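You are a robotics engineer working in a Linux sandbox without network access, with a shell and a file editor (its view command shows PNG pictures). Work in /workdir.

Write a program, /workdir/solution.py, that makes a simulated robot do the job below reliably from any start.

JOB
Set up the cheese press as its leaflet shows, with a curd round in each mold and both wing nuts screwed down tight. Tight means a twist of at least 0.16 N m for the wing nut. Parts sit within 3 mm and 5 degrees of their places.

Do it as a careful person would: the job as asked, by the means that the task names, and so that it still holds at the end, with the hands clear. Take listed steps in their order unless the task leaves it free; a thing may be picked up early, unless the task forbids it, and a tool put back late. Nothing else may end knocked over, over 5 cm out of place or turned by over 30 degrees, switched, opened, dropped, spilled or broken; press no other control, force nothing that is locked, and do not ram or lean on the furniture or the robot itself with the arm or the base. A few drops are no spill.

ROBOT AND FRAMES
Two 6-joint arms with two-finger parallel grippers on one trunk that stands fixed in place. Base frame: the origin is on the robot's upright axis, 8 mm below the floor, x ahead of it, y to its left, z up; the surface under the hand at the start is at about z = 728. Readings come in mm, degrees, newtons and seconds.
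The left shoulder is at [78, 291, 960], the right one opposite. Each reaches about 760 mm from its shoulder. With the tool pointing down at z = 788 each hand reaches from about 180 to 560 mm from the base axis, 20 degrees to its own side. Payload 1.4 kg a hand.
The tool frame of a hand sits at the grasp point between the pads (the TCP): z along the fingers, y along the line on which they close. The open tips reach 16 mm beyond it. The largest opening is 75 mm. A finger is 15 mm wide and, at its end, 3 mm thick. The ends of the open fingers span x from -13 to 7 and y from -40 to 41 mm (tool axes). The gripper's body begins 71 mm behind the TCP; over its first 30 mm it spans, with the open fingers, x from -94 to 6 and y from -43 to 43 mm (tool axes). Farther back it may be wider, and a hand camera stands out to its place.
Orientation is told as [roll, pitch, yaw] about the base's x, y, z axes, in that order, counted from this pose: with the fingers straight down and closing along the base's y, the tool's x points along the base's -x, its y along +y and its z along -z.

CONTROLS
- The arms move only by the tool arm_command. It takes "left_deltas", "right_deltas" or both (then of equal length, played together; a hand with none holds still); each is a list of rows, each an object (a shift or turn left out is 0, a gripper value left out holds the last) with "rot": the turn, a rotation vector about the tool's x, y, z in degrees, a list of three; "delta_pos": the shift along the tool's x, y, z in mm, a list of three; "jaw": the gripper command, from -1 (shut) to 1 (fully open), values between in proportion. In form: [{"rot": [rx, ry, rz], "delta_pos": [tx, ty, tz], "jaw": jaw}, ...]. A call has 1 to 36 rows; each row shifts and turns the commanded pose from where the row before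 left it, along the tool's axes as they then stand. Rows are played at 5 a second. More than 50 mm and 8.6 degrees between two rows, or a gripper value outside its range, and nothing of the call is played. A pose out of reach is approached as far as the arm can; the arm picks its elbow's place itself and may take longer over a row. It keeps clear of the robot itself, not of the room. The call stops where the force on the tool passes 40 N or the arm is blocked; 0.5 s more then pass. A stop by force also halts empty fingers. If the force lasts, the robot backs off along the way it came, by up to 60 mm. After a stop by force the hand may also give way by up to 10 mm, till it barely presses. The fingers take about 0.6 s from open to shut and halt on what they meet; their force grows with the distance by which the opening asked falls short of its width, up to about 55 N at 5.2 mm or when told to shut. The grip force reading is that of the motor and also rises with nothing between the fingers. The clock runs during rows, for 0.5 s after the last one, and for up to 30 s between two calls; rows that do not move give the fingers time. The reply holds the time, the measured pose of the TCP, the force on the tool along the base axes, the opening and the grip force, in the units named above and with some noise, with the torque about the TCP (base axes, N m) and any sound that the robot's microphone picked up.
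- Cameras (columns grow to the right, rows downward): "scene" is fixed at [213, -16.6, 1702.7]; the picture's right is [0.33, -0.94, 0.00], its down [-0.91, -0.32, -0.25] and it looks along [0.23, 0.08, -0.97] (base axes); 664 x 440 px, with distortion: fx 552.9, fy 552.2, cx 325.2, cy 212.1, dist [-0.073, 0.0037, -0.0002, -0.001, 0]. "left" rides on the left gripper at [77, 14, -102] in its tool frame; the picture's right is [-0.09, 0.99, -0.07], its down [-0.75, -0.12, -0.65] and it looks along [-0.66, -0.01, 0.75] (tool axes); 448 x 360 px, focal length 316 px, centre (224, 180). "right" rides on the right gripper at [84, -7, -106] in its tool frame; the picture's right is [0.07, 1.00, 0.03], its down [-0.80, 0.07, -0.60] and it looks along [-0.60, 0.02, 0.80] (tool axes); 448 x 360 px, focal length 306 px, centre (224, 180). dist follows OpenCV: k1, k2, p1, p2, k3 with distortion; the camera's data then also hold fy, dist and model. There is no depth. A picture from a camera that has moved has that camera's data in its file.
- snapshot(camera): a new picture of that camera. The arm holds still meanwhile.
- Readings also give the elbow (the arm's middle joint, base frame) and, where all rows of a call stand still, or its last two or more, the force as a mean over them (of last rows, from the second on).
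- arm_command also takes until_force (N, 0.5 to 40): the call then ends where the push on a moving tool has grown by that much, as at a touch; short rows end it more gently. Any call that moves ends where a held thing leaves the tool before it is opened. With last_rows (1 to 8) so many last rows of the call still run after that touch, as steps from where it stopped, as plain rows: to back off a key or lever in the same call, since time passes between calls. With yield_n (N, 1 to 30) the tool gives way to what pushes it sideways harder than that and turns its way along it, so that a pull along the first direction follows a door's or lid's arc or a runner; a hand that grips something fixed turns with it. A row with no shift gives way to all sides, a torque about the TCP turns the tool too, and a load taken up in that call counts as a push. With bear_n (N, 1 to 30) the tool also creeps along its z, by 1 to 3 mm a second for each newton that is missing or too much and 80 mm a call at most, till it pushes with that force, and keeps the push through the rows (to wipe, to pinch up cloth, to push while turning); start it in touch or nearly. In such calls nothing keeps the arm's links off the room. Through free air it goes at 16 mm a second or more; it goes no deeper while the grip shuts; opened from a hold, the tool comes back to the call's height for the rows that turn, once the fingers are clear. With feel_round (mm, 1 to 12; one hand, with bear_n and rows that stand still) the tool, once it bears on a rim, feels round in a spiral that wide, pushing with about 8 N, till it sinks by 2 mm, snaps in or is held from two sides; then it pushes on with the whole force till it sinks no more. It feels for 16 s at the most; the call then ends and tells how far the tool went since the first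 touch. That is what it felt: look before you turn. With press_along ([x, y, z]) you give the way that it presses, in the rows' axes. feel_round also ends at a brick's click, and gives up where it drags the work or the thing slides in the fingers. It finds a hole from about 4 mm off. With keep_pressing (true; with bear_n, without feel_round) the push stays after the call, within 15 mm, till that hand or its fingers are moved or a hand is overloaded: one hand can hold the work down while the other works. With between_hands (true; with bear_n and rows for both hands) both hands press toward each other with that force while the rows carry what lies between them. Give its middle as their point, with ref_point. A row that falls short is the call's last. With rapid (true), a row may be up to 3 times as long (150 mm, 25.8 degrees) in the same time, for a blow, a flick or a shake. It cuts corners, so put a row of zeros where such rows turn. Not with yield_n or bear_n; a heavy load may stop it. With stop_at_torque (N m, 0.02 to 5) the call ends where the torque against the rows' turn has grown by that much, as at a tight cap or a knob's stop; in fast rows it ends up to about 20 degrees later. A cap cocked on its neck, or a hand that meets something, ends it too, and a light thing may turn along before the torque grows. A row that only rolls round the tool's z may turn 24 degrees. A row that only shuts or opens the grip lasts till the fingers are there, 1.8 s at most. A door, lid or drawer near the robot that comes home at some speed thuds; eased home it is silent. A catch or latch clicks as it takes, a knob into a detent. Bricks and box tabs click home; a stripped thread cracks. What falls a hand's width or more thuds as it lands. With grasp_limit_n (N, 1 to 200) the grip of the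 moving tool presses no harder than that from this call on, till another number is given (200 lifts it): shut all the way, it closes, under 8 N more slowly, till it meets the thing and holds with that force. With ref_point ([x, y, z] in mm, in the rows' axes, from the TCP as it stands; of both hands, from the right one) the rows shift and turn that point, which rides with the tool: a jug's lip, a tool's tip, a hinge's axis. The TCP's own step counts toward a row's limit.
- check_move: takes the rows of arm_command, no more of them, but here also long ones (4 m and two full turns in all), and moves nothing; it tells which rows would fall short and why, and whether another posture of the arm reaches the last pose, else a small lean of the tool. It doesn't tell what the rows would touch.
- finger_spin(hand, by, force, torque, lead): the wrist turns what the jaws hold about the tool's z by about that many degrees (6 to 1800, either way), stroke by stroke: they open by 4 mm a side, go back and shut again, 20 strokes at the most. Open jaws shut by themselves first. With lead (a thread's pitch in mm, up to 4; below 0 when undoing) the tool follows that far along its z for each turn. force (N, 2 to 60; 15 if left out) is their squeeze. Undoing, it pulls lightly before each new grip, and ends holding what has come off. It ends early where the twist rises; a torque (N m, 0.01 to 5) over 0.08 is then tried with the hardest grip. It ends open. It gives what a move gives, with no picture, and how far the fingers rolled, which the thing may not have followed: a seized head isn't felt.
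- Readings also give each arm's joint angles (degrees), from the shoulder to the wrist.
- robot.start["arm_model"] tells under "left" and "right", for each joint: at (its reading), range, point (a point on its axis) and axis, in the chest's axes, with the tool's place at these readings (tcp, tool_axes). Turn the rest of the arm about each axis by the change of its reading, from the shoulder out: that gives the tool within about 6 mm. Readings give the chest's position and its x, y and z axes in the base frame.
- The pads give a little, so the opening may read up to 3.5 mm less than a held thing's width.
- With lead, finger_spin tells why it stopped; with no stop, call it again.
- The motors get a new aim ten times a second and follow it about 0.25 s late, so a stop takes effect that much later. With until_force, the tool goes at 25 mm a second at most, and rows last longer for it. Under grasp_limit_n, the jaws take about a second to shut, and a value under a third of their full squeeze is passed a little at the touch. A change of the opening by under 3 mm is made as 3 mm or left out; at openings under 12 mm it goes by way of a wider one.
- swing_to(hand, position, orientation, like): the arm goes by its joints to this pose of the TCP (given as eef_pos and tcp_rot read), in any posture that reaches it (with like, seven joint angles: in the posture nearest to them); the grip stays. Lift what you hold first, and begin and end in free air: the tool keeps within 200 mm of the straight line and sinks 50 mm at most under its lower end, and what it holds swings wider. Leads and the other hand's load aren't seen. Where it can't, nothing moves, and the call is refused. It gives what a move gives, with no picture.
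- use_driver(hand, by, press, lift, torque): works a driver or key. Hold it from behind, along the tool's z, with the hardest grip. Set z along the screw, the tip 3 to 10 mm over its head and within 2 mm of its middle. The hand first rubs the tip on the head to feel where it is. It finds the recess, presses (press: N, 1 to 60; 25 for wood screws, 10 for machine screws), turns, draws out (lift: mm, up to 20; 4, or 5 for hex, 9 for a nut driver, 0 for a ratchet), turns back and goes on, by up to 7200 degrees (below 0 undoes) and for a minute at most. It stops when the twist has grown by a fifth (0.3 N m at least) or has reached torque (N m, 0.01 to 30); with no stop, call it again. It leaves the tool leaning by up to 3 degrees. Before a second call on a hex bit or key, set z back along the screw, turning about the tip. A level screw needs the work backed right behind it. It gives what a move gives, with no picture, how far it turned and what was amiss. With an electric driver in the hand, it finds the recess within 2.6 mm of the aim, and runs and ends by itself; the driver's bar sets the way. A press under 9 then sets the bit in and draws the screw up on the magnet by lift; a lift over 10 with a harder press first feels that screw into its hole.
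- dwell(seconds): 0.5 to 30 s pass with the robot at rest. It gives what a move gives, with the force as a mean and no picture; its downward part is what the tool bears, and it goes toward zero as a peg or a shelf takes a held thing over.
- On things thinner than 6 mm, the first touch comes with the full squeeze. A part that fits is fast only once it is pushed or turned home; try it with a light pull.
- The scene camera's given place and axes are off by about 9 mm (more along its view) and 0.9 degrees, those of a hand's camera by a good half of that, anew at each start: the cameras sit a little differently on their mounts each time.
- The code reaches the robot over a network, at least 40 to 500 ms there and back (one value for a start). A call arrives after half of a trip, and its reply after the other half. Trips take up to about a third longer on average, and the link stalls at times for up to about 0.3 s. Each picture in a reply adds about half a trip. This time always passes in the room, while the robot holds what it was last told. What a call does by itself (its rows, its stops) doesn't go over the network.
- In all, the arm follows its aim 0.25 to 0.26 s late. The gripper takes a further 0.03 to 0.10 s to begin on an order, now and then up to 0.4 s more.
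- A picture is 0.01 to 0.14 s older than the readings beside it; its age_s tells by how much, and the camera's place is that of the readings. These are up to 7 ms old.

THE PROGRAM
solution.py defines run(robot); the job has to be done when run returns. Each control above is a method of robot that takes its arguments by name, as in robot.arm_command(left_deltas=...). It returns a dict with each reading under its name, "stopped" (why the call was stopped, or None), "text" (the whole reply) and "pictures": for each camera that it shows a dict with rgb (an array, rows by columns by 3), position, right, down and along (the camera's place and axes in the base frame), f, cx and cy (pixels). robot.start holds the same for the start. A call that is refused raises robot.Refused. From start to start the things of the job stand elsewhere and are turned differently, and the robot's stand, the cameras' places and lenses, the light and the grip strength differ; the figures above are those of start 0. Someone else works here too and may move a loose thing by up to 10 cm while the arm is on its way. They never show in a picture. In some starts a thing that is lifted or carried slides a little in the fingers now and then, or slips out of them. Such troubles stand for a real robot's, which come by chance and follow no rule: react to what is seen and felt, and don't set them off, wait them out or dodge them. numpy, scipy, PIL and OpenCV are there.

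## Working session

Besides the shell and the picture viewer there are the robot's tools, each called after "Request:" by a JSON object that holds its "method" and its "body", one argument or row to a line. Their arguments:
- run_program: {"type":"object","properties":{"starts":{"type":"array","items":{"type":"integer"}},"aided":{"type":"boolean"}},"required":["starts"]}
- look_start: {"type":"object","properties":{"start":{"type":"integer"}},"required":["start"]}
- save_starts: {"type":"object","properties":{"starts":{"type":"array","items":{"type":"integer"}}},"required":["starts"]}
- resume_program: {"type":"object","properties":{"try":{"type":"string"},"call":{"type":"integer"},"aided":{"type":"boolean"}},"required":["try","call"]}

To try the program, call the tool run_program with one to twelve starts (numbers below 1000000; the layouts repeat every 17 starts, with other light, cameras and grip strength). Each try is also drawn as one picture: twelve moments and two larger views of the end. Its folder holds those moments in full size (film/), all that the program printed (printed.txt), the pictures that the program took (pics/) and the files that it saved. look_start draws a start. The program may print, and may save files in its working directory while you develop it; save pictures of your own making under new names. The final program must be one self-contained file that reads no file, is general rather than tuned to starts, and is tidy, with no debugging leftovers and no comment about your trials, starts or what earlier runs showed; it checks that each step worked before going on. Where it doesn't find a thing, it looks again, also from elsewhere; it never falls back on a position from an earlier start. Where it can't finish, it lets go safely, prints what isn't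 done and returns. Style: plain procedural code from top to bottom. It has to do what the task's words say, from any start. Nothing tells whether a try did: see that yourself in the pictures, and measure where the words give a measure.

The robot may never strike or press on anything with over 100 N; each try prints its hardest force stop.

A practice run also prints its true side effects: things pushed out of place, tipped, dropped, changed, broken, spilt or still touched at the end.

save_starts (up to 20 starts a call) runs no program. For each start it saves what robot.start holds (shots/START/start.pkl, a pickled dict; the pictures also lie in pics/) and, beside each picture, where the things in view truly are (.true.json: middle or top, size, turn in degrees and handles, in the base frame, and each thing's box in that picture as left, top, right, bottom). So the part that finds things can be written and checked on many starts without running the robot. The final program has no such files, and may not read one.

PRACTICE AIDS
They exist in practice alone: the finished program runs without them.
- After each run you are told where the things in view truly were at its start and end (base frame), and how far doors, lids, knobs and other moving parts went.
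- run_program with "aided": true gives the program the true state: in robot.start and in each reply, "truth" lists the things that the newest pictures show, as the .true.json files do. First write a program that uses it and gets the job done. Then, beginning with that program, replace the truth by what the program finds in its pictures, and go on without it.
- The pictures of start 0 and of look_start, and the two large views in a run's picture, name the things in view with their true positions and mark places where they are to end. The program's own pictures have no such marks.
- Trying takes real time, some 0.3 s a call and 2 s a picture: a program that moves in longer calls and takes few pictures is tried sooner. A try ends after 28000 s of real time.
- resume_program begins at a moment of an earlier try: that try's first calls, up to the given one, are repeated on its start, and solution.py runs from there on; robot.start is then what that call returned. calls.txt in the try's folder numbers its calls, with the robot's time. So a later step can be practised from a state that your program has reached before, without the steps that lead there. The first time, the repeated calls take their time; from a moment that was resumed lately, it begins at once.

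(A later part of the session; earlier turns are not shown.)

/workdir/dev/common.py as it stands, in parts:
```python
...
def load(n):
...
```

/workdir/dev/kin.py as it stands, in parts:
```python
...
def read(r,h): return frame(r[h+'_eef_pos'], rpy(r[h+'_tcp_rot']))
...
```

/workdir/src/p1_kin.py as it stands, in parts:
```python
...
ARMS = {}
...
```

```bash
cd /workdir; for f in build.py logf.py ck.py x5.py rec.py x7.py ed.py; do echo "#### $f"; cat dev/$f; done
```

```text
#### build.py
# usage: build.py [dev files] [from=run_start:ck] [upto=n]
import glob,sys,re
o=dict(a.split('=') for a in sys.argv[1:] if '=' in a); X=[a for a in sys.argv[1:] if '=' not in a]
src=''.join(open(f).read() for f in sorted(glob.glob('/workdir/src/p*.py')))
R=None
if 'from' in o:
    d,c=o['from'].split(':'); d=sorted(glob.glob('/workdir/runs/*'+d+'*'))[-1]; R=f'{d}/ck{c}.pkl'
    print(d,re.findall(r'ck%s=\d+'%c,open(d+'/printed.txt').read()))
if X: src+=f'RESUME={R!r}; UPTO={o.get("upto",99)}\n'
for x in X: src+=open(f'/workdir/dev/{x}.py').read()+'\n\n'
src=src.rstrip('\n')+'\n'
compile(src,'solution.py','exec'); open('/workdir/solution.py','w').write(src); print(src.count('\n'),'lines')
#### logf.py
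SHOWN=[]
def log(*a,show=None):
    R=WORLD.get('robot'); i=R.__dict__.get('i',len(R.log)) if R else 0
    line=' '.join(['[%d %.0fs]'%(i,R.clock if R else 0)]+[('['+' '.join(('%.1f' if abs(x).max()>1 and x.dtype.kind=='f' else '%.2f' if x.dtype.kind=='f' else '%d')%y for y in x.ravel())+']') if isinstance(x,np.ndarray) else '%.2f'%x if isinstance(x,float) else str(x) for x in a])
    if R and 'i' not in R.__dict__: open('log.txt','a').write(line+'\n')
    elif not WORLD.get('quiet'): print(line,flush=True)
    if show and R: SHOWN.append((i,a[0],[dict({k:v[k] for k in('f','centre','hand','tool','width','other')},pose=v.get('fitted',v['pose']),jpg=cv2.imencode('.jpg',v['rgb'],[1,97])[1]) for v in show[0]],[{k:x for k,x in t.items() if k not in('views','rides')} for t in show[1]]))
#### ck.py
import pickle as _pk
def _allviews():
    return {id(v):v for t in WORLD['things'] for v in t.get('views',[])}.values()
def checkpoint(name):
    R=WORLD['robot']
    if 'i' in R.__dict__: return
    keep=[(v,{k:v.pop(k) for k in ('looks','colour','edges','bins') if k in v}) for v in _allviews()]
    WORLD['calls']=WORLD.get('calls0',0)+len(R.log)
    _pk.dump((ARMS,{k:x for k,x in WORLD.items() if k!='robot'}),open(f'ck{name}.pkl','wb'))
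    for v,d in keep: v.update(d)
    print(f'ck{name}={WORLD["calls"]}',end=' ',flush=True)
def restore(robot,path):
    A,W=_pk.load(open(path,'rb')); ARMS.update(A); WORLD.update(W,robot=robot,calls0=W.get('calls',142 if 'next' in W and W['next']==1 else 52))
    for v in _allviews(): prepare_view(v)
    for a in ARMS.values(): a.setdefault('ahead',[]); a.setdefault('load',0)
def startup(robot):
    begin(robot); V=survey(); calibrate(V)
    for v in V: prepare_view(v)
    find_board(V); take_stock(V); note(robot.last if 'left_eef_pos' in robot.last else robot.start)
    log('stock %.3f'%WORLD['scale'],' '.join(t['kind'][:3]+str(int(100*t['worth'])) for t in WORLD['things']))
def tr(kind,near=None):
    names={'nut':'wing nut','base':'press base','washer':'thick washer','bar':'pressure bar'}
    T=[t for t in WORLD['robot'].truth if t['name']==names[kind]]
    if near is not None: T=sorted(T,key=lambda t:norm(t['centre']-near))[:1]
    return [(*map(int,t['centre']),int(t['yaw']),t['tilt'],{k:x for k,x in t.items() if k not in('name','centre','yaw','tilt','size','foot_top_z')}) for t in T]
#### x5.py
STEPS=[(k,s) for k in STACK for s in (1,-1)[:COUNTS[k]]]
def run(robot):
    if RESUME: restore(robot,RESUME)
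    else: startup(robot); WORLD['next']=-1; checkpoint('s')
    WORLD['base']=b=WORLD['things'][0]
    if WORLD.get('next',-1)<0:
        place_base(b); WORLD['next']=0
        if b['pose'][1,0]<0: b['pose']=b['pose']@frame(rotation=turn(Z*180))
        checkpoint('0')
    for k,s in STEPS[WORLD['next']:UPTO]:
        t=max((t for t in WORLD['things'] if t['kind']==k and 'rides' not in t),key=lambda t:middle(t)[1]*s)
        for _ in range(3):
            try: set_up(t,s); break
            except RuntimeError as e:
                print(e)
                if 'slipped' not in str(e): raise
        WORLD['next']+=1; checkpoint(WORLD['next'])
#### rec.py
import pickle as _pk, time as _time, traceback as _tb
np.set_printoptions(precision=2,suppress=True,linewidth=200)
class Rec:
    def __init__(s,r):
        s.r=r; s.start=r.start; s.Refused=r.Refused; s.log=[]; s.clock=0; s.truth=r.start.get('truth'); s.wait=0
    def __getattr__(s,name):
        def call(**k):
            t=_time.time()
            try: out=getattr(s.r,name)(**k)
            except s.r.Refused as e:
                s.log.append((name,k,str(e))); print('REFUSED',name,e); raise
            s.wait+=_time.time()-t
            o=dict(out); o['pictures']={c:{a:b for a,b in p.items() if a!='rgb'} for c,p in out.get('pictures',{}).items()}
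            s.log.append((name,k,o)); s.clock=out.get('clock',s.clock); s.last=out; s.truth=out.get('truth') or s.truth
            extra=[l for l in out['text'].split('\n') if not l.startswith(('left_','right_','chest','clock','truth'))]
            extra=' | '.join(extra)
            if name not in('snapshot','check_move') and (out['stopped'] or any(w in extra for w in ('reach','leant','sound','heard','felt','feel','roll'))): print('   [%d %.0fs]'%(len(s.log),s.clock),name,extra[:400])
            return out
        return call
_run=run
def run(robot):
    R=Rec(robot); t=_time.time()
    try: _run(R)
    except Exception: _tb.print_exc(file=__import__('sys').stdout)
    finally:
        _pk.dump((robot.start,R.log),open('rec.pkl','wb')); _pk.dump(SHOWN,open('shown.pkl','wb')); print('real %.0f s, robot %.0f s'%(_time.time()-t,R.wait))
#### x7.py
def arc(h,x,z0,z1,a0,a1,hold,step=44,**k):
    n=int(abs(a1-a0)/6)+2
    T=np.array([shifted(on_press(x,z)@frame(rotation=turn(Z*a)),ARMS[h]['lead'])@inv(hold) for z,a in zip(np.linspace(z0,z1,n),np.linspace(a0,a1,n))])
    P=posture_for(h,T); assert room(h,P).min()>-1,room(h,P)
    return follow(h,P[1:],step,**k)
def run(robot):
    restore(robot,RESUME); s=-1; x=ROD_X*s; h='right'; t=ARMS[h]['held']; c=middle(t); A=ARMS[h]; hold=A['hold']
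    a0=125
    def rep(tag):
        v=look(h); log(tag,show=([v],[t])); P=inv(on_press(x,0))@A['tool']@hold
        print(tag,tr('nut',c)[0][:5],P[:3,3].round(1),'%.0f'%heading(P[:,0]),A['force'],A['torque'][2],'%.1f'%(A['command']-A['angles'])[5],A['width'],[t['size'][2] for t in robot.truth if 'spring' in t['name']],tr('bar')[0][2:5])
    A['held']=None; A['lead']=np.zeros(3); A['opening']=60; note(robot.start); restart_command(h,robot.start); z=162.
    arc(h,x,z,z,a0+5,a0,hold); rep('start'); set_jaws(h,0,200); rep('shut')
    for k in range(16):
        st=arc(h,x,z,z,a0-8*k,a0-8*k-8,hold,15,free=False); rep(str(k))
        if st or abs(A['torque'][2])>.9: break
#### ed.py
import glob
def rep(a,b,n=1):
    hits=[f for f in sorted(glob.glob('/workdir/src/p*.py')) if a in open(f).read()]
    assert len(hits)==1 or (hits and n==0),('hits',hits,a[:80])
    for f in hits:
        s=open(f).read(); assert n==0 or s.count(a)==n,('count',s.count(a),a[:80])
        open(f,'w').write(s.replace(a,b))
def func(name,new):
    import re
    for f in sorted(glob.glob('/workdir/src/p*.py')):
        s=open(f).read(); m=re.search(r'^def %s\(.*?\n\n\n'%name,s,re.S|re.M)
        if m:
            open(f,'w').write(s[:m.start()]+(new.strip('\n')+'\n\n\n' if new else '')+s[m.end():]); return
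    raise Exception('no '+name)
```

```bash
cd /workdir; for f in lib.py sh.py tr.py t14.py; do echo "#### $f"; cat dev/$f; done
```

```text
#### lib.py
import glob,os,pickle,time,sys
os.environ.setdefault('OPENBLAS_NUM_THREADS','1')
for _f in sorted(glob.glob('/workdir/src/p*.py')): exec(compile(open(_f).read(),_f,'exec'))
np.set_printoptions(precision=2,suppress=True,linewidth=200)
WORLD['level']=np.eye(4)
def oldlog(run,n):
    L=[e for e in pickle.load(open(f'/workdir/runs/{run}_start{n}/log.pkl','rb')) if e['h']!='scene']
    s=pickle.load(open(f'/workdir/shots/{n}/start.pkl','rb'))
    for h in HANDS: ARMS[h]=dict(calibration=CALIBRATION.copy(),mount=inv(forward(h,read_angles(s,h)))@camera_pose(s['pictures'][h]))
    V=[]
    for e in L:
        q=read_angles(e['r'],e['h']); v=make_view(e['h'],e['pic'],q,np.tanh((e['q']-q)/.2),e['r'][e['h']+'_grip_width']); v['tag']=e.get('tag','cal'); v['e']=e; V.append(v)
    return V
def grid(ims,cols,name='/workdir/dev/v.png',gamma=.8):
    ims=list(ims)
    while len(ims)%cols: ims.append(ims[0]*0)
    im=np.vstack([np.hstack(ims[i:i+cols]) for i in range(0,len(ims),cols)])
    cv2.imwrite(name,(255*(np.clip(im,0,255)/255.)**gamma).astype(np.uint8)[...,::-1])
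NAMES={'press base':'base','drip pan':'pan','pressure bar':'bar','curd round':'curd','cheese mold':'mold','wooden follower':'follower','blue spring':'spring','thick washer':'washer','wing nut':'nut'}
def overlay(v,things,size=300,pad=1.15,others=(),c=None,r=None,dots=True):
    c=middle(things[0]) if c is None else c; px,d=project(v,c); r=(r or SHAPES[things[0]['kind']]['reach']*pad)*v['f']/d; k=size/2/r
    M=np.array([[k,0,size/2-k*px[0]],[0,k,size/2-k*px[1]]]); im=cv2.warpAffine(v['rgb'],M,(size,size),flags=cv2.INTER_CUBIC)
    for t in things if dots else []:
        n,l,w=visible_edges(t,[v],[*things,*others])
        for p in project(v,carry(sized(t),l))[0]*k+M[:,2]: cv2.circle(im,(int(p[0]*16),int(p[1]*16)),12,(255,0,0),-1,cv2.LINE_AA,4)
    return im
def seen(t,V,n):
    c=middle(t); sk=carry(sized(t),SHAPES[t['kind']]['skin'])
    return sorted(V,key=lambda v:-sample(v['free'],project(v,sk[None])[0]).mean()**3/norm(v['pose'][:3,3]-c))[:n]
class End(BaseException): pass
class Replay:
    class Refused(Exception): pass
    def __init__(s,d,stop=None):
        d=sorted(glob.glob(f'/workdir/runs/*{d}'))[-1]; s.dir=d
        s.start,s.log=pickle.load(open(d+'/rec.pkl','rb')); s.i=0; s.stop=stop or len(s.log); s.clock=0; s.truth=s.start.get('truth')
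        s.pics=[f for f in sorted(glob.glob(d+'/pics/*.png'),key=lambda f:int(os.path.basename(f).split('_')[0])) if not os.path.basename(f).startswith('000')]; s.k=0
    def __getattr__(s,name):
        def call(**k):
            if s.i>=s.stop: raise End()
            n,a,o=s.log[s.i]
            if n!=name or a.get('camera')!=k.get('camera'): print('DIVERGED at',s.i,n,name); raise End()
            s.i+=1
            if isinstance(o,str): raise s.Refused(o)
            o=dict(o); o['pictures']={c:dict(p) for c,p in o['pictures'].items()}
            for c,p in o['pictures'].items(): p['rgb']=cv2.imread(s.pics[s.k])[...,::-1].copy(); s.k+=1
            s.clock=o.get('clock',s.clock); s.last=o; s.truth=o.get('truth') or s.truth
            return o
        return call
def alltruth(R,upto=52):
    out=[]
    for n,a,o in R.log[:upto][::-1]:
        for t in (o.get('truth') or []) if n=='snapshot' else []:
            if 'centre' in t and not any(u['name']==t['name'] and norm(np.subtract(u['centre'],t['centre']))<20 for u in out): out.append(t)
    return out
def save_state(name,V):
    pickle.dump(([{k:x for k,x in v.items() if k not in('looks','colour','edges','bins')} for v in V],ARMS,{k:x for k,x in WORLD.items() if k!='robot'}),open(f'/workdir/dev/cache/{name}.pkl','wb'))
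def load_state(name):
    V,A,W=pickle.load(open(f'/workdir/dev/cache/{name}.pkl','rb')); ARMS.update(A); WORLD.update(W)
    for v in V: v.setdefault('other',(frame([0,0,3000]),75)); prepare_view(v)
    return V
exec(open('/workdir/dev/logf.py').read())
exec(open('/workdir/dev/ck.py').read())
def ck(run,name): restore(None,sorted(glob.glob(f'/workdir/runs/*{run}'))[-1]+f'/ck{name}.pkl'); return WORLD['things']
def shown(run):
    S=pickle.load(open(sorted(glob.glob(f'/workdir/runs/*{run}'))[-1]+'/shown.pkl','rb')); return S
def revive(v):
    v['rgb']=cv2.imdecode(v['jpg'],1); v['free']=gripper_free(v); v['edges']=edge_field(v['rgb'],v['free']); v['colour']=np.log(cv2.GaussianBlur(v['rgb'].astype(np.float32),(0,0),1.0)+10); return v
#### sh.py
# usage: sh.py run_start i j k ... [r=radius s=size c=cols both=1]: overlays of logged pictures
from lib import *
S=pickle.load(open(sorted(glob.glob(f'/workdir/runs/*{sys.argv[1]}'))[-1]+'/shown.pkl','rb')); I=[]
o=dict(a.split('=') for a in sys.argv[2:] if '=' in a)
for i,a,vs,ts in S:
    if str(i) in sys.argv[2:]:
        for v in vs:
            v['rgb']=cv2.imdecode(v['jpg'],1); v['free']=gripper_free(v)
            for dots in ([0,1] if 'both' in o else [int(o.get('d',1))]):
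                im=overlay(v,ts,int(o.get('s',400)),r=float(o.get('r',0)) or max(30,SHAPES[ts[0]['kind']]['reach']*1.1),dots=dots); cv2.putText(im,f'{i} {a} {v["hand"]}',(4,14),0,.5,(255,255,0),1); I.append(im)
grid(I,min(len(I),int(o.get('c',4))))
#### tr.py
# usage: tr.py run [names] : when things truly moved
from lib import *
R=Replay(sys.argv[1]); last={}
for i,(n,k,o) in enumerate(R.log):
    if n!='snapshot': continue
    for t in o.get('truth') or []:
        kind=NAMES.get(t['name'])
        if kind in sys.argv[2:] and all(norm(np.subtract(t['centre'],c))>1.5 or tl!=t['tilt'] for c,tl in last.setdefault(kind,[])[-(1 if COUNTS[kind]==1 else 99):]):
            last[kind].append((t['centre'],t['tilt'])); print(i+1,kind,*map(int,t['centre']),'yaw',t['yaw'],'tilt',t['tilt'],end=' | ')
print()
#### t14.py
from lib import *
import warnings; warnings.simplefilter('ignore')
T=ck(sys.argv[1],'b'); WORLD['base']=b=T[0]
if b['pose'][1,0]<0: b['pose']=b['pose']@frame(rotation=turn(Z*180))
for kind in STACK:
    P=sorted([t for t in T if t['kind']==kind],key=lambda t:-middle(t)[1])
    for t,side in zip(P,(1,-1)):
        x,low,top=STACK[kind][0]*side,*STACK[kind][1:]; rise=(max(top,low+15)-low+20); H=np.linspace(0,rise,2+int(rise/35)); t0=time.time()
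        w,h,n=best_grip(t,[on_press(x,low)],H); tool,w2=rate_grips(h,t,[on_press(x,low)],H,8,[o for o in T if o is not t])
        print(kind,side,'%.1f'%w,h,n,'put %.1f'%w2[n],'pitch %.0f'%(180-tilt(tool[n])),'yaw %.0f'%heading(-tool[n][:,0]),grips(kind)[0][n][:3,3],posture_for(h,tool[n]).round(),'%.1fs'%(time.time()-t0))
        t['pose']=on_press(x,low)
```

View /workdir/start0/pics/000_scene.png

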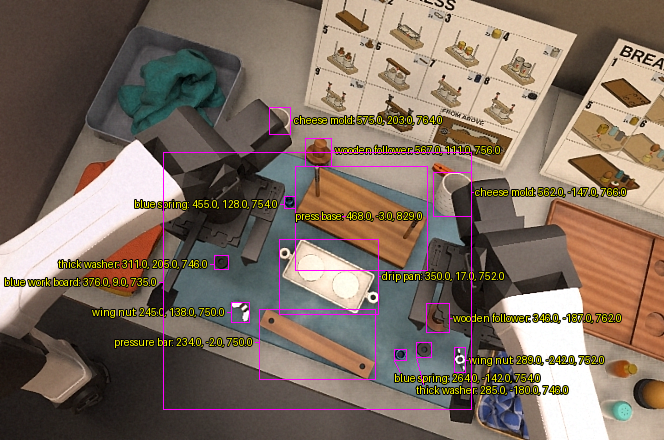

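```bash
cd /workdir; ls shots | tr '\n' ' '; ls dev/cache; ls runs/019_start102; cat runs/019_start102/log.txt | cut -c1-220 | head -80; cat dev/t10.py
```

```text
0 1 10 1000 11 12 13 14 15 16 17 18 2 20 23 3 34 4 40 5 5003 6 7 8 9 102.pkl
103.pkl
104.pkl
105.pkl
106.pkl
107.pkl
108.pkl
109.pkl
110.pkl
111.pkl
112.pkl
113.pkl
b102.pkl
b103.pkl
b104.pkl
b105.pkl
b106.pkl
b107.pkl
b108.pkl
b109.pkl
b110.pkl
b111.pkl
b112.pkl
b113.pkl
d102.pkl
d103.pkl
d104.pkl
d105.pkl
d106.pkl
d107.pkl
d108.pkl
d109.pkl
d110.pkl
d111.pkl
d112.pkl
d113.pkl
r013_start108.pkl
r013_start109.pkl
r014_start109.pkl
calls.txt
ck10.pkl
ck11.pkl
ck12.pkl
ck8.pkl
ck9.pkl
film
film.png
log.txt
pics
printed.txt
rec.pkl
shown.pkl
solution.py
[0 0s] take bar [221.5 -4.9 747.7] tilt 2 right 31 -6.3
[3 445s] still bar [0.02 0.29 -0.01] [0.72 0.87 0.76 0.80 0.81 0.81 0.85] 76
[5 447s] still bar [0.09 0.34 -0.06] [0.86 0.75 0.81 0.79 0.82 0.85 0.86] 76
[6 449s] at [1.0 0.6 0.2]
[7 450s] closed bar 30.90 31.12
[10 453s] grip bar [-1.8 -0.2 0.1] [0.53 0.59 0.12] [0.88] [55]
[14 459s] sight base [-0.1 1.1 -1.7] [0.87 0.61] bar [-0.1 -1.3 0.1] [0.5 1.9 -0.1] [0.78 0.66] [53 76]
[15 461s] lower [-0.4 -0.6 -2.1] [-0.37 0.45 -0.20] lead [0.23 0.37 0.00] [4.7 5.0 1.5]
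[17 465s] lower [0.49 -0.13 0.77] [0.06 0.01 0.16] lead [-0.07 0.45 0.00] [3.3 4.1 1.1]
[19 465s] sight base [1.1 0.0 0.7] [0.89 0.63] bar [0.0 -1.2 -0.0] [0.18 -0.19 -0.05] [0.75 0.60] [52 90]
[19 465s] peck -84.40 miss [-0.8 0.6 -5.7]
[21 468s] lower [-0.3 0.7 1.2] [0.18 0.00 0.21] lead [0.09 0.01 0.00] [0.90 0.40 0.50]
[23 468s] sight base [-0.35 0.09 -0.09] [0.92 0.61] bar [0.42 -0.49 -0.30] [0.18 -0.56 0.08] [0.74 0.55] [51 103]
[23 468s] peck 84.40 miss [-0.9 -0.1 -4.1]
[24 470s] lower [-1.0 -0.4 1.6] [0.28 -0.17 0.16] lead [0.67 0.22 0.00] [-2.5 -5.1 -2.1]
[25 473s] lower [-0.5 -0.3 2.1] [-0.08 0.01 0.13] lead [0.96 0.38 0.01] [-0.7 -0.4 1.1]
[30 477s] SET bar [-1.3 -1.1 -0.6] 0.84 [0.73 0.64] [70 136]
[30 477s] take spring [443.7 123.8 752.5] tilt 0 left 11 -7.3
[33 484s] still spring [0.17 0.33 -0.72] [0.68 0.51 0.46 0.58 0.52 0.46 0.64] 53
[35 486s] still spring [0.40 -0.20 -0.22] [0.54 0.45 0.60 0.52 0.46 0.63 0.65] 53
[38 490s] at [-0.1 -2.4 0.0]
[39 492s] closed spring 16.00 17.29
[42 495s] grip spring [0.06 -0.03 0.35] [0.2 -1.1 0.0] [0.54] [26]
[46 502s] sight base [-1.8 0.5 -1.1] [0.72 0.48] spring [-0.81 0.35 0.78] [-0.5 -1.4 0.1] [0.65 0.43] [25 22]
[47 504s] lower [-3.3 -1.1 0.6] [-0.43 -0.17 0.07] lead [1.8 0.7 0.0] [-0.4 -0.7 1.8]
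[49 507s] lower [-0.8 -0.4 1.0] [-0.26 -0.48 -0.30] lead [2.3 0.9 0.0] [2.7 -2.6 0.5]
[51 507s] sight base [1.8 0.5 0.3] [0.78 0.60] spring [-0.14 0.47 0.30] [-0.37 -0.73 -0.00] [0.58 0.34] [26 19]
[51 507s] peck 0 miss [-0.6 1.0 -4.5]
[52 509s] lower [-1.4 -0.2 1.0] [-0.13 -0.38 -0.41] lead [3.2 1.0 0.0] [0.6 -1.3 1.5]
[53 511s] lower [-0.4 1.1 1.6] [-0.44 -0.21 -0.32] lead [3.4 0.4 0.0] [-0.7 -1.1 2.4]
[58 515s] SET spring [-0.5 1.2 0.9] 1.31 [0.73 0.41] [48 49]
[58 515s] take spring [250.3 -145.6 752.1] tilt 0 right 11 -8.0
[61 524s] still spring [0.59 -0.29 0.18] [0.67 0.72 0.69 0.69 0.68 0.64 0.77] 53
[63 526s] still spring [-0.15 0.50 -0.45] [0.70 0.71 0.68 0.68 0.64 0.78 0.68] 53
[64 528s] at [-1.2 1.1 -0.9]
[65 530s] closed spring 17.00 17.29
[68 533s] grip spring [-0.24 0.24 0.44] [-0.3 -2.4 0.0] [0.69] [30]
[72 543s] sight base [0.30 0.97 -0.21] [0.64 0.59] spring [0.11 -0.39 0.77] [-0.9 -1.3 -0.2] [0.71 0.57] [28 19]
[73 545s] lower [-0.1 2.1 -1.4] [-0.18 0.47 0.41] lead [0.0 -1.3 -0.0] [0.5 0.5 1.8]
[75 548s] lower [-2.6 4.5 5.4] [-0.72 0.82 0.20] lead [1.6 -3.1 -0.0] [2.2 3.6 10.3]
[77 548s] sight base [2.8 0.4 -0.3] [0.69 0.63] spring [1.1 0.7 0.2] [1.2 -1.4 0.0] [0.62 0.28] [28 11]
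[77 548s] peck 0 miss [-2.1 5.3 0.5]
[79 552s] lower [0.42 0.25 -0.22] [-0.50 0.30 0.19] lead [1.4 -3.2 -0.0] [0.2 0.1 2.7]
[81 552s] sight base [-1.4 -0.2 0.1] [0.76 0.66] spring [-0.03 -0.16 0.07] [-0.31 0.20 0.01] [0.61 0.46] [29 12]
[81 552s] peck 0 miss [0.3 -0.8 -5.7]
[82 554s] lower [0.50 0.27 -0.53] [-0.37 0.55 0.09] lead [1.1 -3.4 -0.0] [-0.1 -0.1 2.0]
[83 556s] lower [-0.5 0.4 1.0] [-0.42 0.51 -0.07] lead [1.3 -3.7 -0.0] [-0.8 0.3 2.7]
[88 560s] SET spring [-0.44 0.86 0.54] 0.36 [0.71 0.43] [49 48]
[88 560s] take washer [301.5 202.0 743.4] tilt 1 left 10 -3.9
[91 566s] still washer [0.6 -0.1 -1.0] [0.77 0.73 0.76 0.74 0.77 0.66 0.71] 59
[93 567s] still washer [0.37 -0.02 -0.79] [0.73 0.77 0.72 0.77 0.67 0.72 0.66] 58
[96 571s] at [2.0 3.1 -1.8]
[97 573s] closed washer 22.40 24.41
[100 576s] grip washer [-0.69 0.01 0.45] [0.0 -1.7 0.0] [0.61] [38]
[104 584s] sight base [-0.97 -0.74 -0.07] [0.71 0.49] washer [-0.1 -0.1 -1.5] [2.5 1.4 -0.0] [0.74 0.16] [40 21]
[105 586s] lower [-2.5 -2.5 -1.0] [-0.26 -0.28 -0.09] lead [1.5 1.5 0.0] [4.2 -5.0 0.5]
[107 590s] lower [-0.2 -1.9 2.4] [-0.58 -0.59 0.07] lead [1.6 2.6 0.0] [3.7 -2.8 3.5]
[109 590s] sight base [0.64 0.75 0.39] [0.73 0.65] washer [-0.44 0.29 -0.59] [1.1 1.2 -0.0] [0.63 0.09] [37 30]
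[109 590s] peck 0 miss [-0.4 -0.8 -4.1]
[110 592s] lower [-0.8 -1.1 15.0] [-1.3 -1.7 -0.2] lead [2.1 3.2 0.0] [3.1 -2.1 8.8]
[115 596s] SET washer [-0.8 -1.0 14.4] 2.82 [0.12 0.14] [58 56]
[115 596s] take washer [271.7 -182.9 743.8] tilt 2 right 10 -3.8
[118 602s] still washer [0.92 -0.36 -0.84] [0.66 0.77 0.73 0.68 0.76 0.77 0.74] 58
[120 604s] still washer [0.18 -0.25 -0.73] [0.78 0.72 0.68 0.76 0.77 0.78 0.73] 58
[123 608s] at [-0.82 0.39 0.44]
[124 610s] closed washer 22.40 24.41
[127 613s] grip washer [-2.3 0.6 3.4] [-2.8 -0.8 3.9] [0.72] [40]
[131 622s] sight base [-0.42 0.08 -0.83] [0.61 0.59] washer [-1.5 -1.2 1.9] [-0.8 1.7 -0.1] [0.57 0.25] [39 18]
[132 624s] lower [-0.4 -2.2 -0.8] [-0.05 0.02 -0.21] lead [0.2 1.3 0.0] [4.7 2.9 0.1]
[134 627s] lower [-1.6 -0.5 3.8] [0.06 -0.12 -0.37] lead [1.2 1.6 0.0] [2.4 1.0 5.5]
[136 627s] sight base [0.7 1.1 -0.1] [0.63 0.74] washer [-0.19 -0.34 0.27] [-0.63 0.66 -0.00] [0.58 0.38] [37 17]
[136 627s] peck 0 miss [-2.9 0.3 -1.3]
[138 631s] lower [0.37 -0.95 0.74] [0.36 -0.39 -0.32] lead [0.9 2.2 0.0] [0.60 -0.90 0.40]
[140 631s] sight base [-0.28 0.29 -0.09] [0.61 0.75] washer [-0.23 -0.09 0.31] [-0.8 1.2 -0.1] [0.60 0.45] [36 18]
[140 631s] peck 0 miss [0.0 -1.0 -4.3]
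[141 633s] lower [-0.18 -0.94 0.96] [0.08 -0.36 -0.41] lead [1.1 2.8 0.0] [4.2 3.0 1.3]
[146 637s] SET washer [-0.8 -0.7 -1.1] 1.12 [0.65 0.44] [51 50]
from lib import *
import warnings; warnings.simplefilter('ignore')
for n in map(int,sys.argv[1:]):
    V=load_state(f'd{n}'); map_clutter(bare_ground(V)); s=''; T=WORLD['things']; b=T[0]; b['pose'][2,3]-=6; t0=time.time()
    spot,way=work_spot(b,T[1:]); s+=str(spot[:2,3])+'%.0f'%heading(spot[:,0])
    for th in way:
        try:
            G=free_spots(th,[o for o in T if o is not th]+[dict(b,pose=spot)]); s+=' %s>%s %.0f'%(th['kind'],G[0][:2,3].astype(int),best_grip(th,G,(0,35))[0]); th['pose']=G[0]
        except RuntimeError as e: s+=' '+str(e)
    s+=' base %.0f |'%best_grip(b,[spot],(0,35))[0]; b['pose']=spot
    for th in T[1:]:
        R=[]
        for h in HANDS:
            P,w=rate_grips(h,th,[th['pose']],(),14,WORLD['things']); i=(w-grips(th['kind'])[2]).argmax(); R.append((w[i],180-tilt(P[i]),i))
        w,t,i=max(R); WORLD['things']=[o for o in WORLD['things'] if o is not th]
        if w<-6: s+=' %s%s %.0f/%.0f/%d'%(th['kind'],middle(th)[:2].astype(int),w,t,i)
    print(n,'%.0fs'%(time.time()-t0),s)
```

```bash
cd /workdir; for r in 020 021 022 023; do echo "## $r"; cut -c1-200 runs/${r}_start102/printed.txt | head -24; grep -E "sight|lower" runs/${r}_start102/log.txt | cut -c1-170 | head -8; done; tail -32 runs/021_start102/solution.py | head -5; grep -n "def run" -A28 runs/021_start102/solution.py | head -34 | cut -c1-220
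```

```text
## 020
[(292, 134, 746, -158, 0, {}), (329, -84, 902, -73, 0, {})] [(328, 2, 829, -89, 0, {})] [[-0.01  1.    0.    0.36]
 [ 1.    0.01 -0.01  0.1 ]
 [-0.01  0.   -1.   24.  ]
 [ 0.    0.    0.    1.  ]] 39.8
ckn=482 [ 0.95 -0.38  0.01] [ 2.9  0.9 10.3] [(329, -83, 927, -87, 1, {})]
[0.4  1.39 0.75] [3.9 2.8 4.1] [(328, -83, 927, -88, 1, {})]
[ 0.85 -0.88 -0.68] [2.3 2.9 9.9] [(329, -83, 927, -88, 2, {})]
[ 0.8  -1.25 -1.  ] [2.6 1.8 6.2] [(329, -83, 927, -88, 2, {})]
[-0.36  1.14 -1.52] [3.  2.5 4.3] [(327, -84, 927, -88, 2, {})]
real 73 s, robot 71 s
[15 664s] sight base [-1.8 0.1 -0.2] [0.55 0.49] nut [0.01 0.12 0.66] [0.2 -1.0 -0.5] [0.61 0.35] [80 14]
[16 667s] lower [2.1 -1.4 1.0] [0.10 -0.55 -0.20] lead [-1.4 1.0 -0.7] [-1.4 0.2 1.5]
[18 667s] sight base [0.26 0.46 0.11] [0.54 0.49] nut [-0.41 -0.09 0.38] [-0.03 -0.22 -0.23] [0.59 0.32] [80 53]
[20 670s] lower [0.8 -0.1 7.1] [0.11 -0.64 0.26] lead [-2.0 1.0 -0.7] [2.9 0.9 10.3]
[22 670s] sight base [0.33 -0.22 0.05] [0.58 0.57] nut [0.44 0.07 -0.87] [0.02 0.32 0.25] [0.56 0.28] [80 63]
[24 674s] lower [0.2 0.6 6.4] [0.34 -0.51 0.15] lead [-2.1 0.6 -0.7] [3.9 2.8 4.1]
[26 674s] sight base [-0.05 -0.15 -0.08] [0.51 0.53] nut [-0.59 0.11 0.41] [0.03 0.46 -0.01] [0.56 0.31] [80 62]
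[28 678s] lower [0.4 -0.2 6.3] [0.44 -0.65 0.04] lead [-2.4 0.7 -0.7] [2.3 2.9 9.9]
## 021
[(329, -82, 927, -87, 1, {})] [ 35.52  23.04  -4.65 -20.79   0.6  -34.5 ]
   [5 694s] finger_spin fingers rolled: 60.0 | strokes: 1 | stopped: the grip shut on nothing
[(330, -84, 924, -140, 0, {})] [(328, 2, 829, -89, 0, {})] [  32.21   11.92   11.88  -23.43    1.2  -114.  ] [-88.52   3.56 187.07] 25.8 [-0.3 -0.8  2.2] [ 0.01 -0.15 -0.03]
   [7 710s] finger_spin fingers rolled: 0.0 | strokes: 0 | stopped: the grip shut on nothing
[(330, -84, 925, -85, 3, {})] [(328, 2, 829, -89, 0, {})] [  31.74   11.96   12.46  -23.38   -1.33 -117.52] [-97.93  -1.89 182.7 ] 3.1 [2.5 0.6 1.1] [-0.02 -0.06 -0.01]
   [9 732s] finger_spin fingers rolled: 3.0 | strokes: 3 | stopped: the arm has no room for the strokes
[(330, -84, 924, -83, 0, {})] [(328, 2, 829, -89, 0, {})] [  30.76   13.52   12.08  -22.83   -0.92 -117.11] [-101.88   -3.42  176.31] 3.4 [3.6 3.5 2. ] [-0.05 -0.09  0.04]
real 145 s, robot 145 s
[3 673s] lower [0.8 -0.2 4.1] [-0.07 -0.40 0.35] lead [-1.9 1.1 -0.7] [3.0 1.8 8.0]
## 022
on (328, -83, 927, 37, 0) [  0.4   0.4 175. ] 125 [-0.1  0.6  5.9] 0.01 -0.1 39.8 [25.0, 25.0] (863, -89, 0)
first (329, -84, 924, -7, 0) [ -1.5  -0.7 172.3] 81 [-2.8 -3.1  0.4] 0.09 -1.4 39.8 [25.0, 25.0] (863, -89, 0)
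first (329, -84, 924, -52, 0) [ -1.5  -0.1 172. ] 36 [-3.6 -2.7  0.4] 0.08 -1.3 39.8 [25.0, 25.0] (863, -89, 0)
first (329, -84, 923, -97, 0) [ -0.6  -0.1 172.3] -9 [2.8 1.8 3.3] 0.12 -1.4 39.8 [25.0, 25.0] (863, -89, 0)
first (329, -84, 923, -141, 0) [ -0.7  -0.3 171.7] -54 [3.1 2.3 2.2] 0.08 -1.7 39.8 [25.0, 25.0] (863, -89, 0)
back (329, -84, 923, -141, 0) [  1.3  -0.4 171.1] 125 [ 2.2  3.6 -0.3] -0.03 0.2 59.8 [25.0, 25.0] (863, -89, 0)
0 (329, -84, 923, 39, 0) [ -1.4  -0.7 170.1] -55 [3.5 1.1 1.6] 0.08 -1.3 39.8 [25.0, 25.0] (863, -89, 0)
back (329, -84, 923, 39, 0) [  1.3  -1.4 170. ] 125 [3.3 3.5 1.4] -0.06 0.6 59.8 [25.0, 25.0] (863, -89, 0)
1 (329, -84, 922, -140, 0) [ -1.5  -0.6 170.3] -55 [4.3 1.9 1.8] 0.12 -1.2 39.8 [25.0, 25.0] (863, -89, 0)
back (329, -84, 922, -140, 0) [  1.   -1.7 171.4] 125 [3.1 2.6 1. ] -0.03 0.7 59.8 [25.0, 25.0] (863, -89, 0)
2 (329, -84, 921, 40, 0) [ -1.2  -0.5 170.6] -54 [ 2.1 -0.4 -0.3] 0.1 -1.4 39.8 [25.0, 25.0] (863, -89, 0)
3 (329, -84, 921, -139, 0) [ -0.7  -0.1 169.7] -55 [4.1 2.9 2.3] 0.1 -1.1 39.8 [25.0, 25.0] (863, -89, 0)
4 (329, -84, 920, 41, 0) [  0.    0.3 169.5] -55 [3.7 1.9 1.1] 0.08 -1.1 39.8 [25.0, 25.0] (863, -89, 0)
5 (329, -84, 920, -139, 0) [ -0.1   0.4 169.4] -55 [3.3 2.2 1.8] 0.07 -1.0 39.8 [25.0, 25.0] (863, -89, 0)
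6 (329, -84, 919, 42, 0) [ -0.6   0.2 168.2] -54 [3.1 2.4 0.8] 0.09 -1.5 39.8 [25.0, 25.0] (863, -89, 0)
7 (329, -84, 918, -137, 0) [  0.1   0.2 168.4] -55 [3.5 2.1 2.3] 0.14 -1.3 39.8 [25.0, 25.0] (863, -89, 0)
8 (329, -84, 918, 43, 0) [ -0.4   0.  166.9] -54 [3.8 2.  0.8] 0.1 -1.3 39.8 [25.0, 25.0] (863, -89, 0)
9 (329, -84, 917, -136, 0) [ -0.3  -0.  167.2] -55 [2.5 1.8 1.1] 0.01 -1.2 39.8 [25.0, 25.0] (863, -89, 0)
   [92 898s] arm_command right joints allow a turn about the tool's z of: [130.0, -110.0] | stopped in row 14 (right hand): the held thing left the tool; the commanded pose is now the measured one
10 (329, -84, 917, 176, 0) [  0.5  -6.4 168. ] 48 [ 1.2 -0.1  1.6] -0.17 0.0 24.5 [25.0, 25.0] (863, -89, 0)
real 474 s, robot 473 s
[3 677s] lower [1.6 -0.3 1.4] [0.37 -0.28 0.27] lead [-1.1 0.2 -1.0] [0.20 0.30 0.70]
[4 679s] lower [0.4 0.4 4.7] [0.16 -0.16 0.19] lead [-1.3 -0.0 -1.0] [-0.1 0.6 5.9]
## 023
start (329, -84, 917, -136, 0) [  1.8  -1.1 164.3] 125 [ 0.9 -0.9  1. ] 0.05 -0.2 59.8 [25.0, 25.0] (863, -89, 0)
shut (329, -84, 917, -136, 0) [  0.5   0.2 164. ] 125 [-0.8 -1.6  2.6] 0.02 -0.1 39.4 [25.0, 25.0] (863, -89, 0)
0 (329, -84, 917, -144, 0) [ -0.4   0.3 163.7] 117 [-2.1 -3.8 -1.5] 0.06 -1.2 39.4 [25.0, 25.0] (863, -89, 0)
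1 (329, -84, 917, -152, 0) [ -0.5   0.7 163.8] 109 [-1.1 -3.9 -1.1] 0.09 -1.2 39.4 [25.0, 25.0] (864, -89, 0)
2 (329, -84, 917, -160, 0) [ -0.2   1.1 163.8] 101 [-1.5 -3.  -1.4] 0.09 -1.0 39.4 [25.0, 25.0] (864, -89, 0)
3 (329, -84, 917, -167, 0) [ -0.3   1.  163.8] 94 [-2.  -4.1 -2.1] 0.16 -1.5 39.4 [25.0, 25.0] (864, -89, 0)
4 (328, -84, 917, -175, 0) [ -0.8   0.9 163.9] 86 [-2.1 -4.2 -3.1] 0.2 -2.0 39.4 [25.0, 25.0] (864, -90, 0)
5 (328, -84, 917, 178, 0) [ -1.6   1.2 163.8] 79 [-3.8 -5.3 -2. ] 0.29 -2.5 39.4 [25.0, 25.0] (863, -90, 0)
6 (327, -84, 917, 171, 0) [ -1.4   1.9 163.8] 71 [-2.3 -4.8 -2.6] 0.39 -2.9 39.4 [25.0, 25.0] (863, -90, 0)
7 (324, -84, 917, 166, 0) [ -1.    4.1 163.9] 65 [-3.7 -4.3 -1.3] 0.6 -4.3 39.1 [25.0, 25.0] (863, -91, 0)
   [22 913s] arm_command right joints allow a turn about the tool's z of: [140.0, -100.0] | stopped in row 7 (right hand): the held thing left the tool; the commanded pose is now the measured one
8 (323, -84, 917, 170, 0) [  2.   -2.5 164.1] 55 [-0.4 -0.1  0.4] 0.01 0.0 25.8 [25.0, 25.0] (864, -91, 0)
real 64 s, robot 63 s
    bring(h,on_press(x,ROD_TOP+8),6,1); lower(h,on_press(x,ROD_TOP-3),3.5); look(h); print(tr('nut',c),ARMS[h]['angles'])
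    for by in (90,360,720):
        r=robot.finger_spin(hand=h,by=by,lead=1.27,force=15); note(r); v=look(h); log('spin',show=([v],[t]))
        print(tr('nut',c),tr('base'),ARMS[h]['angles'],in_press(ARMS[h]['tool'][:3,3]),ARMS[h]['width'],ARMS[h]['force'],ARMS[h]['torque'])

1676:def run(robot):
1677-    restore(robot,RESUME); s=-1; x=ROD_X*s; h='right'; t=ARMS[h]['held']; c=middle(t)
1678-    park('left')
1679-    bring(h,on_press(x,ROD_TOP+8),6,1); lower(h,on_press(x,ROD_TOP-3),3.5); look(h); print(tr('nut',c),ARMS[h]['angles'])
1680-    for by in (90,360,720):
1681-        r=robot.finger_spin(hand=h,by=by,lead=1.27,force=15); note(r); v=look(h); log('spin',show=([v],[t]))
1682-        print(tr('nut',c),tr('base'),ARMS[h]['angles'],in_press(ARMS[h]['tool'][:3,3]),ARMS[h]['width'],ARMS[h]['force'],ARMS[h]['torque'])
1683-
1684-
1685-import pickle as _pk, time as _time, traceback as _tb
1686-np.set_printoptions(precision=2,suppress=True,linewidth=200)
1687-class Rec:
1688-    def __init__(s,r):
1689-        s.r=r; s.start=r.start; s.Refused=r.Refused; s.log=[]; s.clock=0; s.truth=r.start.get('truth'); s.wait=0
1690-    def __getattr__(s,name):
1691-        def call(**k):
1692-            t=_time.time()
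1693-            try: out=getattr(s.r,name)(**k)
1694-            except s.r.Refused as e:
1695-                s.log.append((name,k,str(e))); print('REFUSED',name,e); raise
1696-            s.wait+=_time.time()-t
1697-            o=dict(out); o['pictures']={c:{a:b for a,b in p.items() if a!='rgb'} for c,p in out.get('pictures',{}).items()}
1698-            s.log.append((name,k,o)); s.clock=out.get('clock',s.clock); s.last=out; s.truth=out.get('truth') or s.truth
1699-            extra=[l for l in out['text'].split('\n') if not l.startswith(('left_','right_','chest','clock','truth'))]
1700-            extra=' | '.join(extra)
1701-            if name not in('snapshot','check_move') and (out['stopped'] or any(w in extra for w in ('reach','leant','sound','heard','felt','feel','roll'))): print('   [%d %.0fs]'%(len(s.log),s.clock),name,extra[:400
1702-            return out
1703-        return call
1704-_run=run
1705:def run(robot):
1706-    R=Rec(robot); t=_time.time()
1707-    try: _run(R)
1708-    except Exception: _tb.print_exc(file=__import__('sys').stdout)
1709-    finally:
```

```bash
cd /workdir/dev; sed -i 's/^def load_state(name):/def load_state(name):\n    ARMS.clear()/' lib.py; python - <<'E'
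import re
s=open('/workdir/dev/lib.py').read()
s=s.replace("    for v in V: v.setdefault('other'","    for a in ARMS.values(): a.setdefault('ahead',[]); a.setdefault('load',0)\n    for v in V: v.setdefault('other'")
open('/workdir/dev/lib.py','w').write(s)
E
(python t10.py 102 103 104 105 106 107 > /tmp/a.txt 2>&1 &  python t10.py 108 109 110 111 112 113 > /tmp/b.txt 2>&1; wait); cat /tmp/a.txt /tmp/b.txt
python - <<'E'
import json,glob
N={'press base':'base','drip pan':'pan','pressure bar':'bar','curd round':'curd','cheese mold':'mold','wooden follower':'fol','blue spring':'spr','thick washer':'wash','wing nut':'nut'}
for n in range(17):
    T=[]
    for f in glob.glob(f'/workdir/shots/{n}/pics/*.true.json'):
        d=json.load(open(f)); d=d if isinstance(d,list) else d.get('things',d)
        for t in d:
            if t['name'] in N and not any(u['centre']==t['centre'] for u in T): T.append(t)
    print(n,len(T),' '.join('%s(%d,%d)%d'%(N[t['name']],*t['centre'][:2],t['tilt']) for t in sorted(T,key=lambda t:t['name']) if N[t['name']]=='nut' or t['tilt']>8 or t['centre'][0]>640 or t['centre'][0]<200))
E
```

```text
102 2s [318.  -3.]90 pan>[450 240] -9 base -4 | pan[450 240] -7/0/66
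103 2s [399.  -3.]90 pan>[510  90] -8 curd>[390 165] -6 spring>[420 330] -7 base -5 | pan[510  90] -7/0/66 bar[308 100] -9/30/34 nut[582 224] -9/13/49
104 3s [372.  -3.]90 pan>[495  90] -9 bar>[360 240] -5 spring>[ 405 -165] -7 washer>[480 -60] -7 base -5 | pan[495  90] -7/0/66
105 2s [345.  15.]90 pan>[420 285] -9 base -4 | pan[420 285] -7/0/59 spring[182 -24] -inf/90/0 washer[171 233] -inf/51/0 nut[544 283] -15/7/76
106 4s [336.  15.]80 pan>[405 240] -9 bar>[ 480 -150] -4 spring>[330 180] -7 spring>[450 105] -7 washer>[450  45] -5 base -4 | pan[405 240] -7/0/66 nut[565 316] -8/24/54
107 2s [399.  -3.]90 pan>[ 480 -210] -11 bar>[390 195] -25 base -6 | pan[ 480 -210] -7/0/59 washer[427 169] -8/2/10
108 2s [345. -21.]100 pan>[510 210] -10 base -5 | pan[510 210] -8/0/66
109 3s [363.  -3.]90 pan>[480 -60] -9 bar>[390 165] -13 base -5 | pan[480 -60] -7/0/59 curd[724  68] -19/51/39
110 2s [372.  -3.]90 pan>[465 195] -9 follower>[ 405 -180] -3 base -5 | pan[465 195] -7/0/66 bar[286 -12] -7/2/31
111 3s [363. -12.]90 pan>[ 465 -300] -9 bar>[ 375 -165] -17 washer>[480 -60] -9 base -6 | pan[ 465 -300] -7/0/59 washer[ 359 -298] -10/2/10 nut[660  10] -inf/88/0
112 3s [399.  -3.]90 pan>[ 465 -255] -9 bar>[495 -30] -18 washer>[375 180] -7 base -6 | pan[ 465 -255] -7/0/59 washer[ 370 -264] -11/1/11 nut[ 358 -337] -17/9/47
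113 2s [390. -21.]100 pan>[555  75] -12 bar>[435 240] -22 base -6 | pan[555  75] -9/10/58 washer[ 352 -194] -10/3/10
0 15 mold(575,203)15 mold(562,-147)21 nut(245,138)90 nut(289,-242)0 fol(567,111)20
1 15 mold(659,312)0 mold(700,-142)18 nut(587,229)90 nut(433,-166)0
2 14 spr(649,155)0 mold(715,268)13 nut(435,155)90
3 14 spr(181,-24)90 mold(554,217)13 wash(171,233)0 nut(302,-180)90 fol(184,-112)16
4 15 mold(662,-82)24 nut(555,330)90 nut(333,-143)0 fol(652,69)23
5 15 nut(301,183)90 nut(423,-240)0
6 15 curd(620,33)90 curd(211,-182)22 nut(445,20)90 nut(305,-284)0 fol(221,142)18
7 15 mold(659,-230)0 curd(722,63)90 nut(375,211)90 nut(396,-274)0
8 15 mold(599,-220)12 nut(304,111)90 nut(306,-262)0
9 14 mold(649,-337)0 base(648,-155)1 nut(371,-327)90 fol(321,148)22
10 15 mold(658,112)0 mold(663,-267)0 base(653,-53)0 nut(455,147)90 nut(364,-342)90
11 15 mold(698,205)0 base(654,-19)1 nut(583,249)90 nut(372,-244)0
12 15 nut(410,164)90 nut(391,-275)0
13 15 curd(207,155)21 nut(280,184)90 nut(292,-272)0
14 15 mold(684,267)0 curd(670,-250)27 base(663,49)1 nut(449,304)90 nut(410,-193)0
15 15 mold(638,-68)16 nut(318,210)90 nut(295,-204)90
16 15 curd(506,-170)29 nut(266,233)90 nut(359,-101)90 fol(644,137)19
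```

```bash
cd /workdir; ls shots/3/pics; python - <<'E'
import cv2,glob,numpy as np
ims=[cv2.imread(glob.glob(f'/workdir/shots/{n}/pics/*scene*.png')[0]) for n in (3,9,5,14)]
cv2.imwrite('/workdir/dev/v.png',np.vstack([np.hstack(ims[:2]),np.hstack(ims[2:])]))
E
```

```text
000_left.json
000_left.png
000_left.true.json
000_right.json
000_right.png
000_right.true.json
000_scene.json
000_scene.png
000_scene.true.json
```

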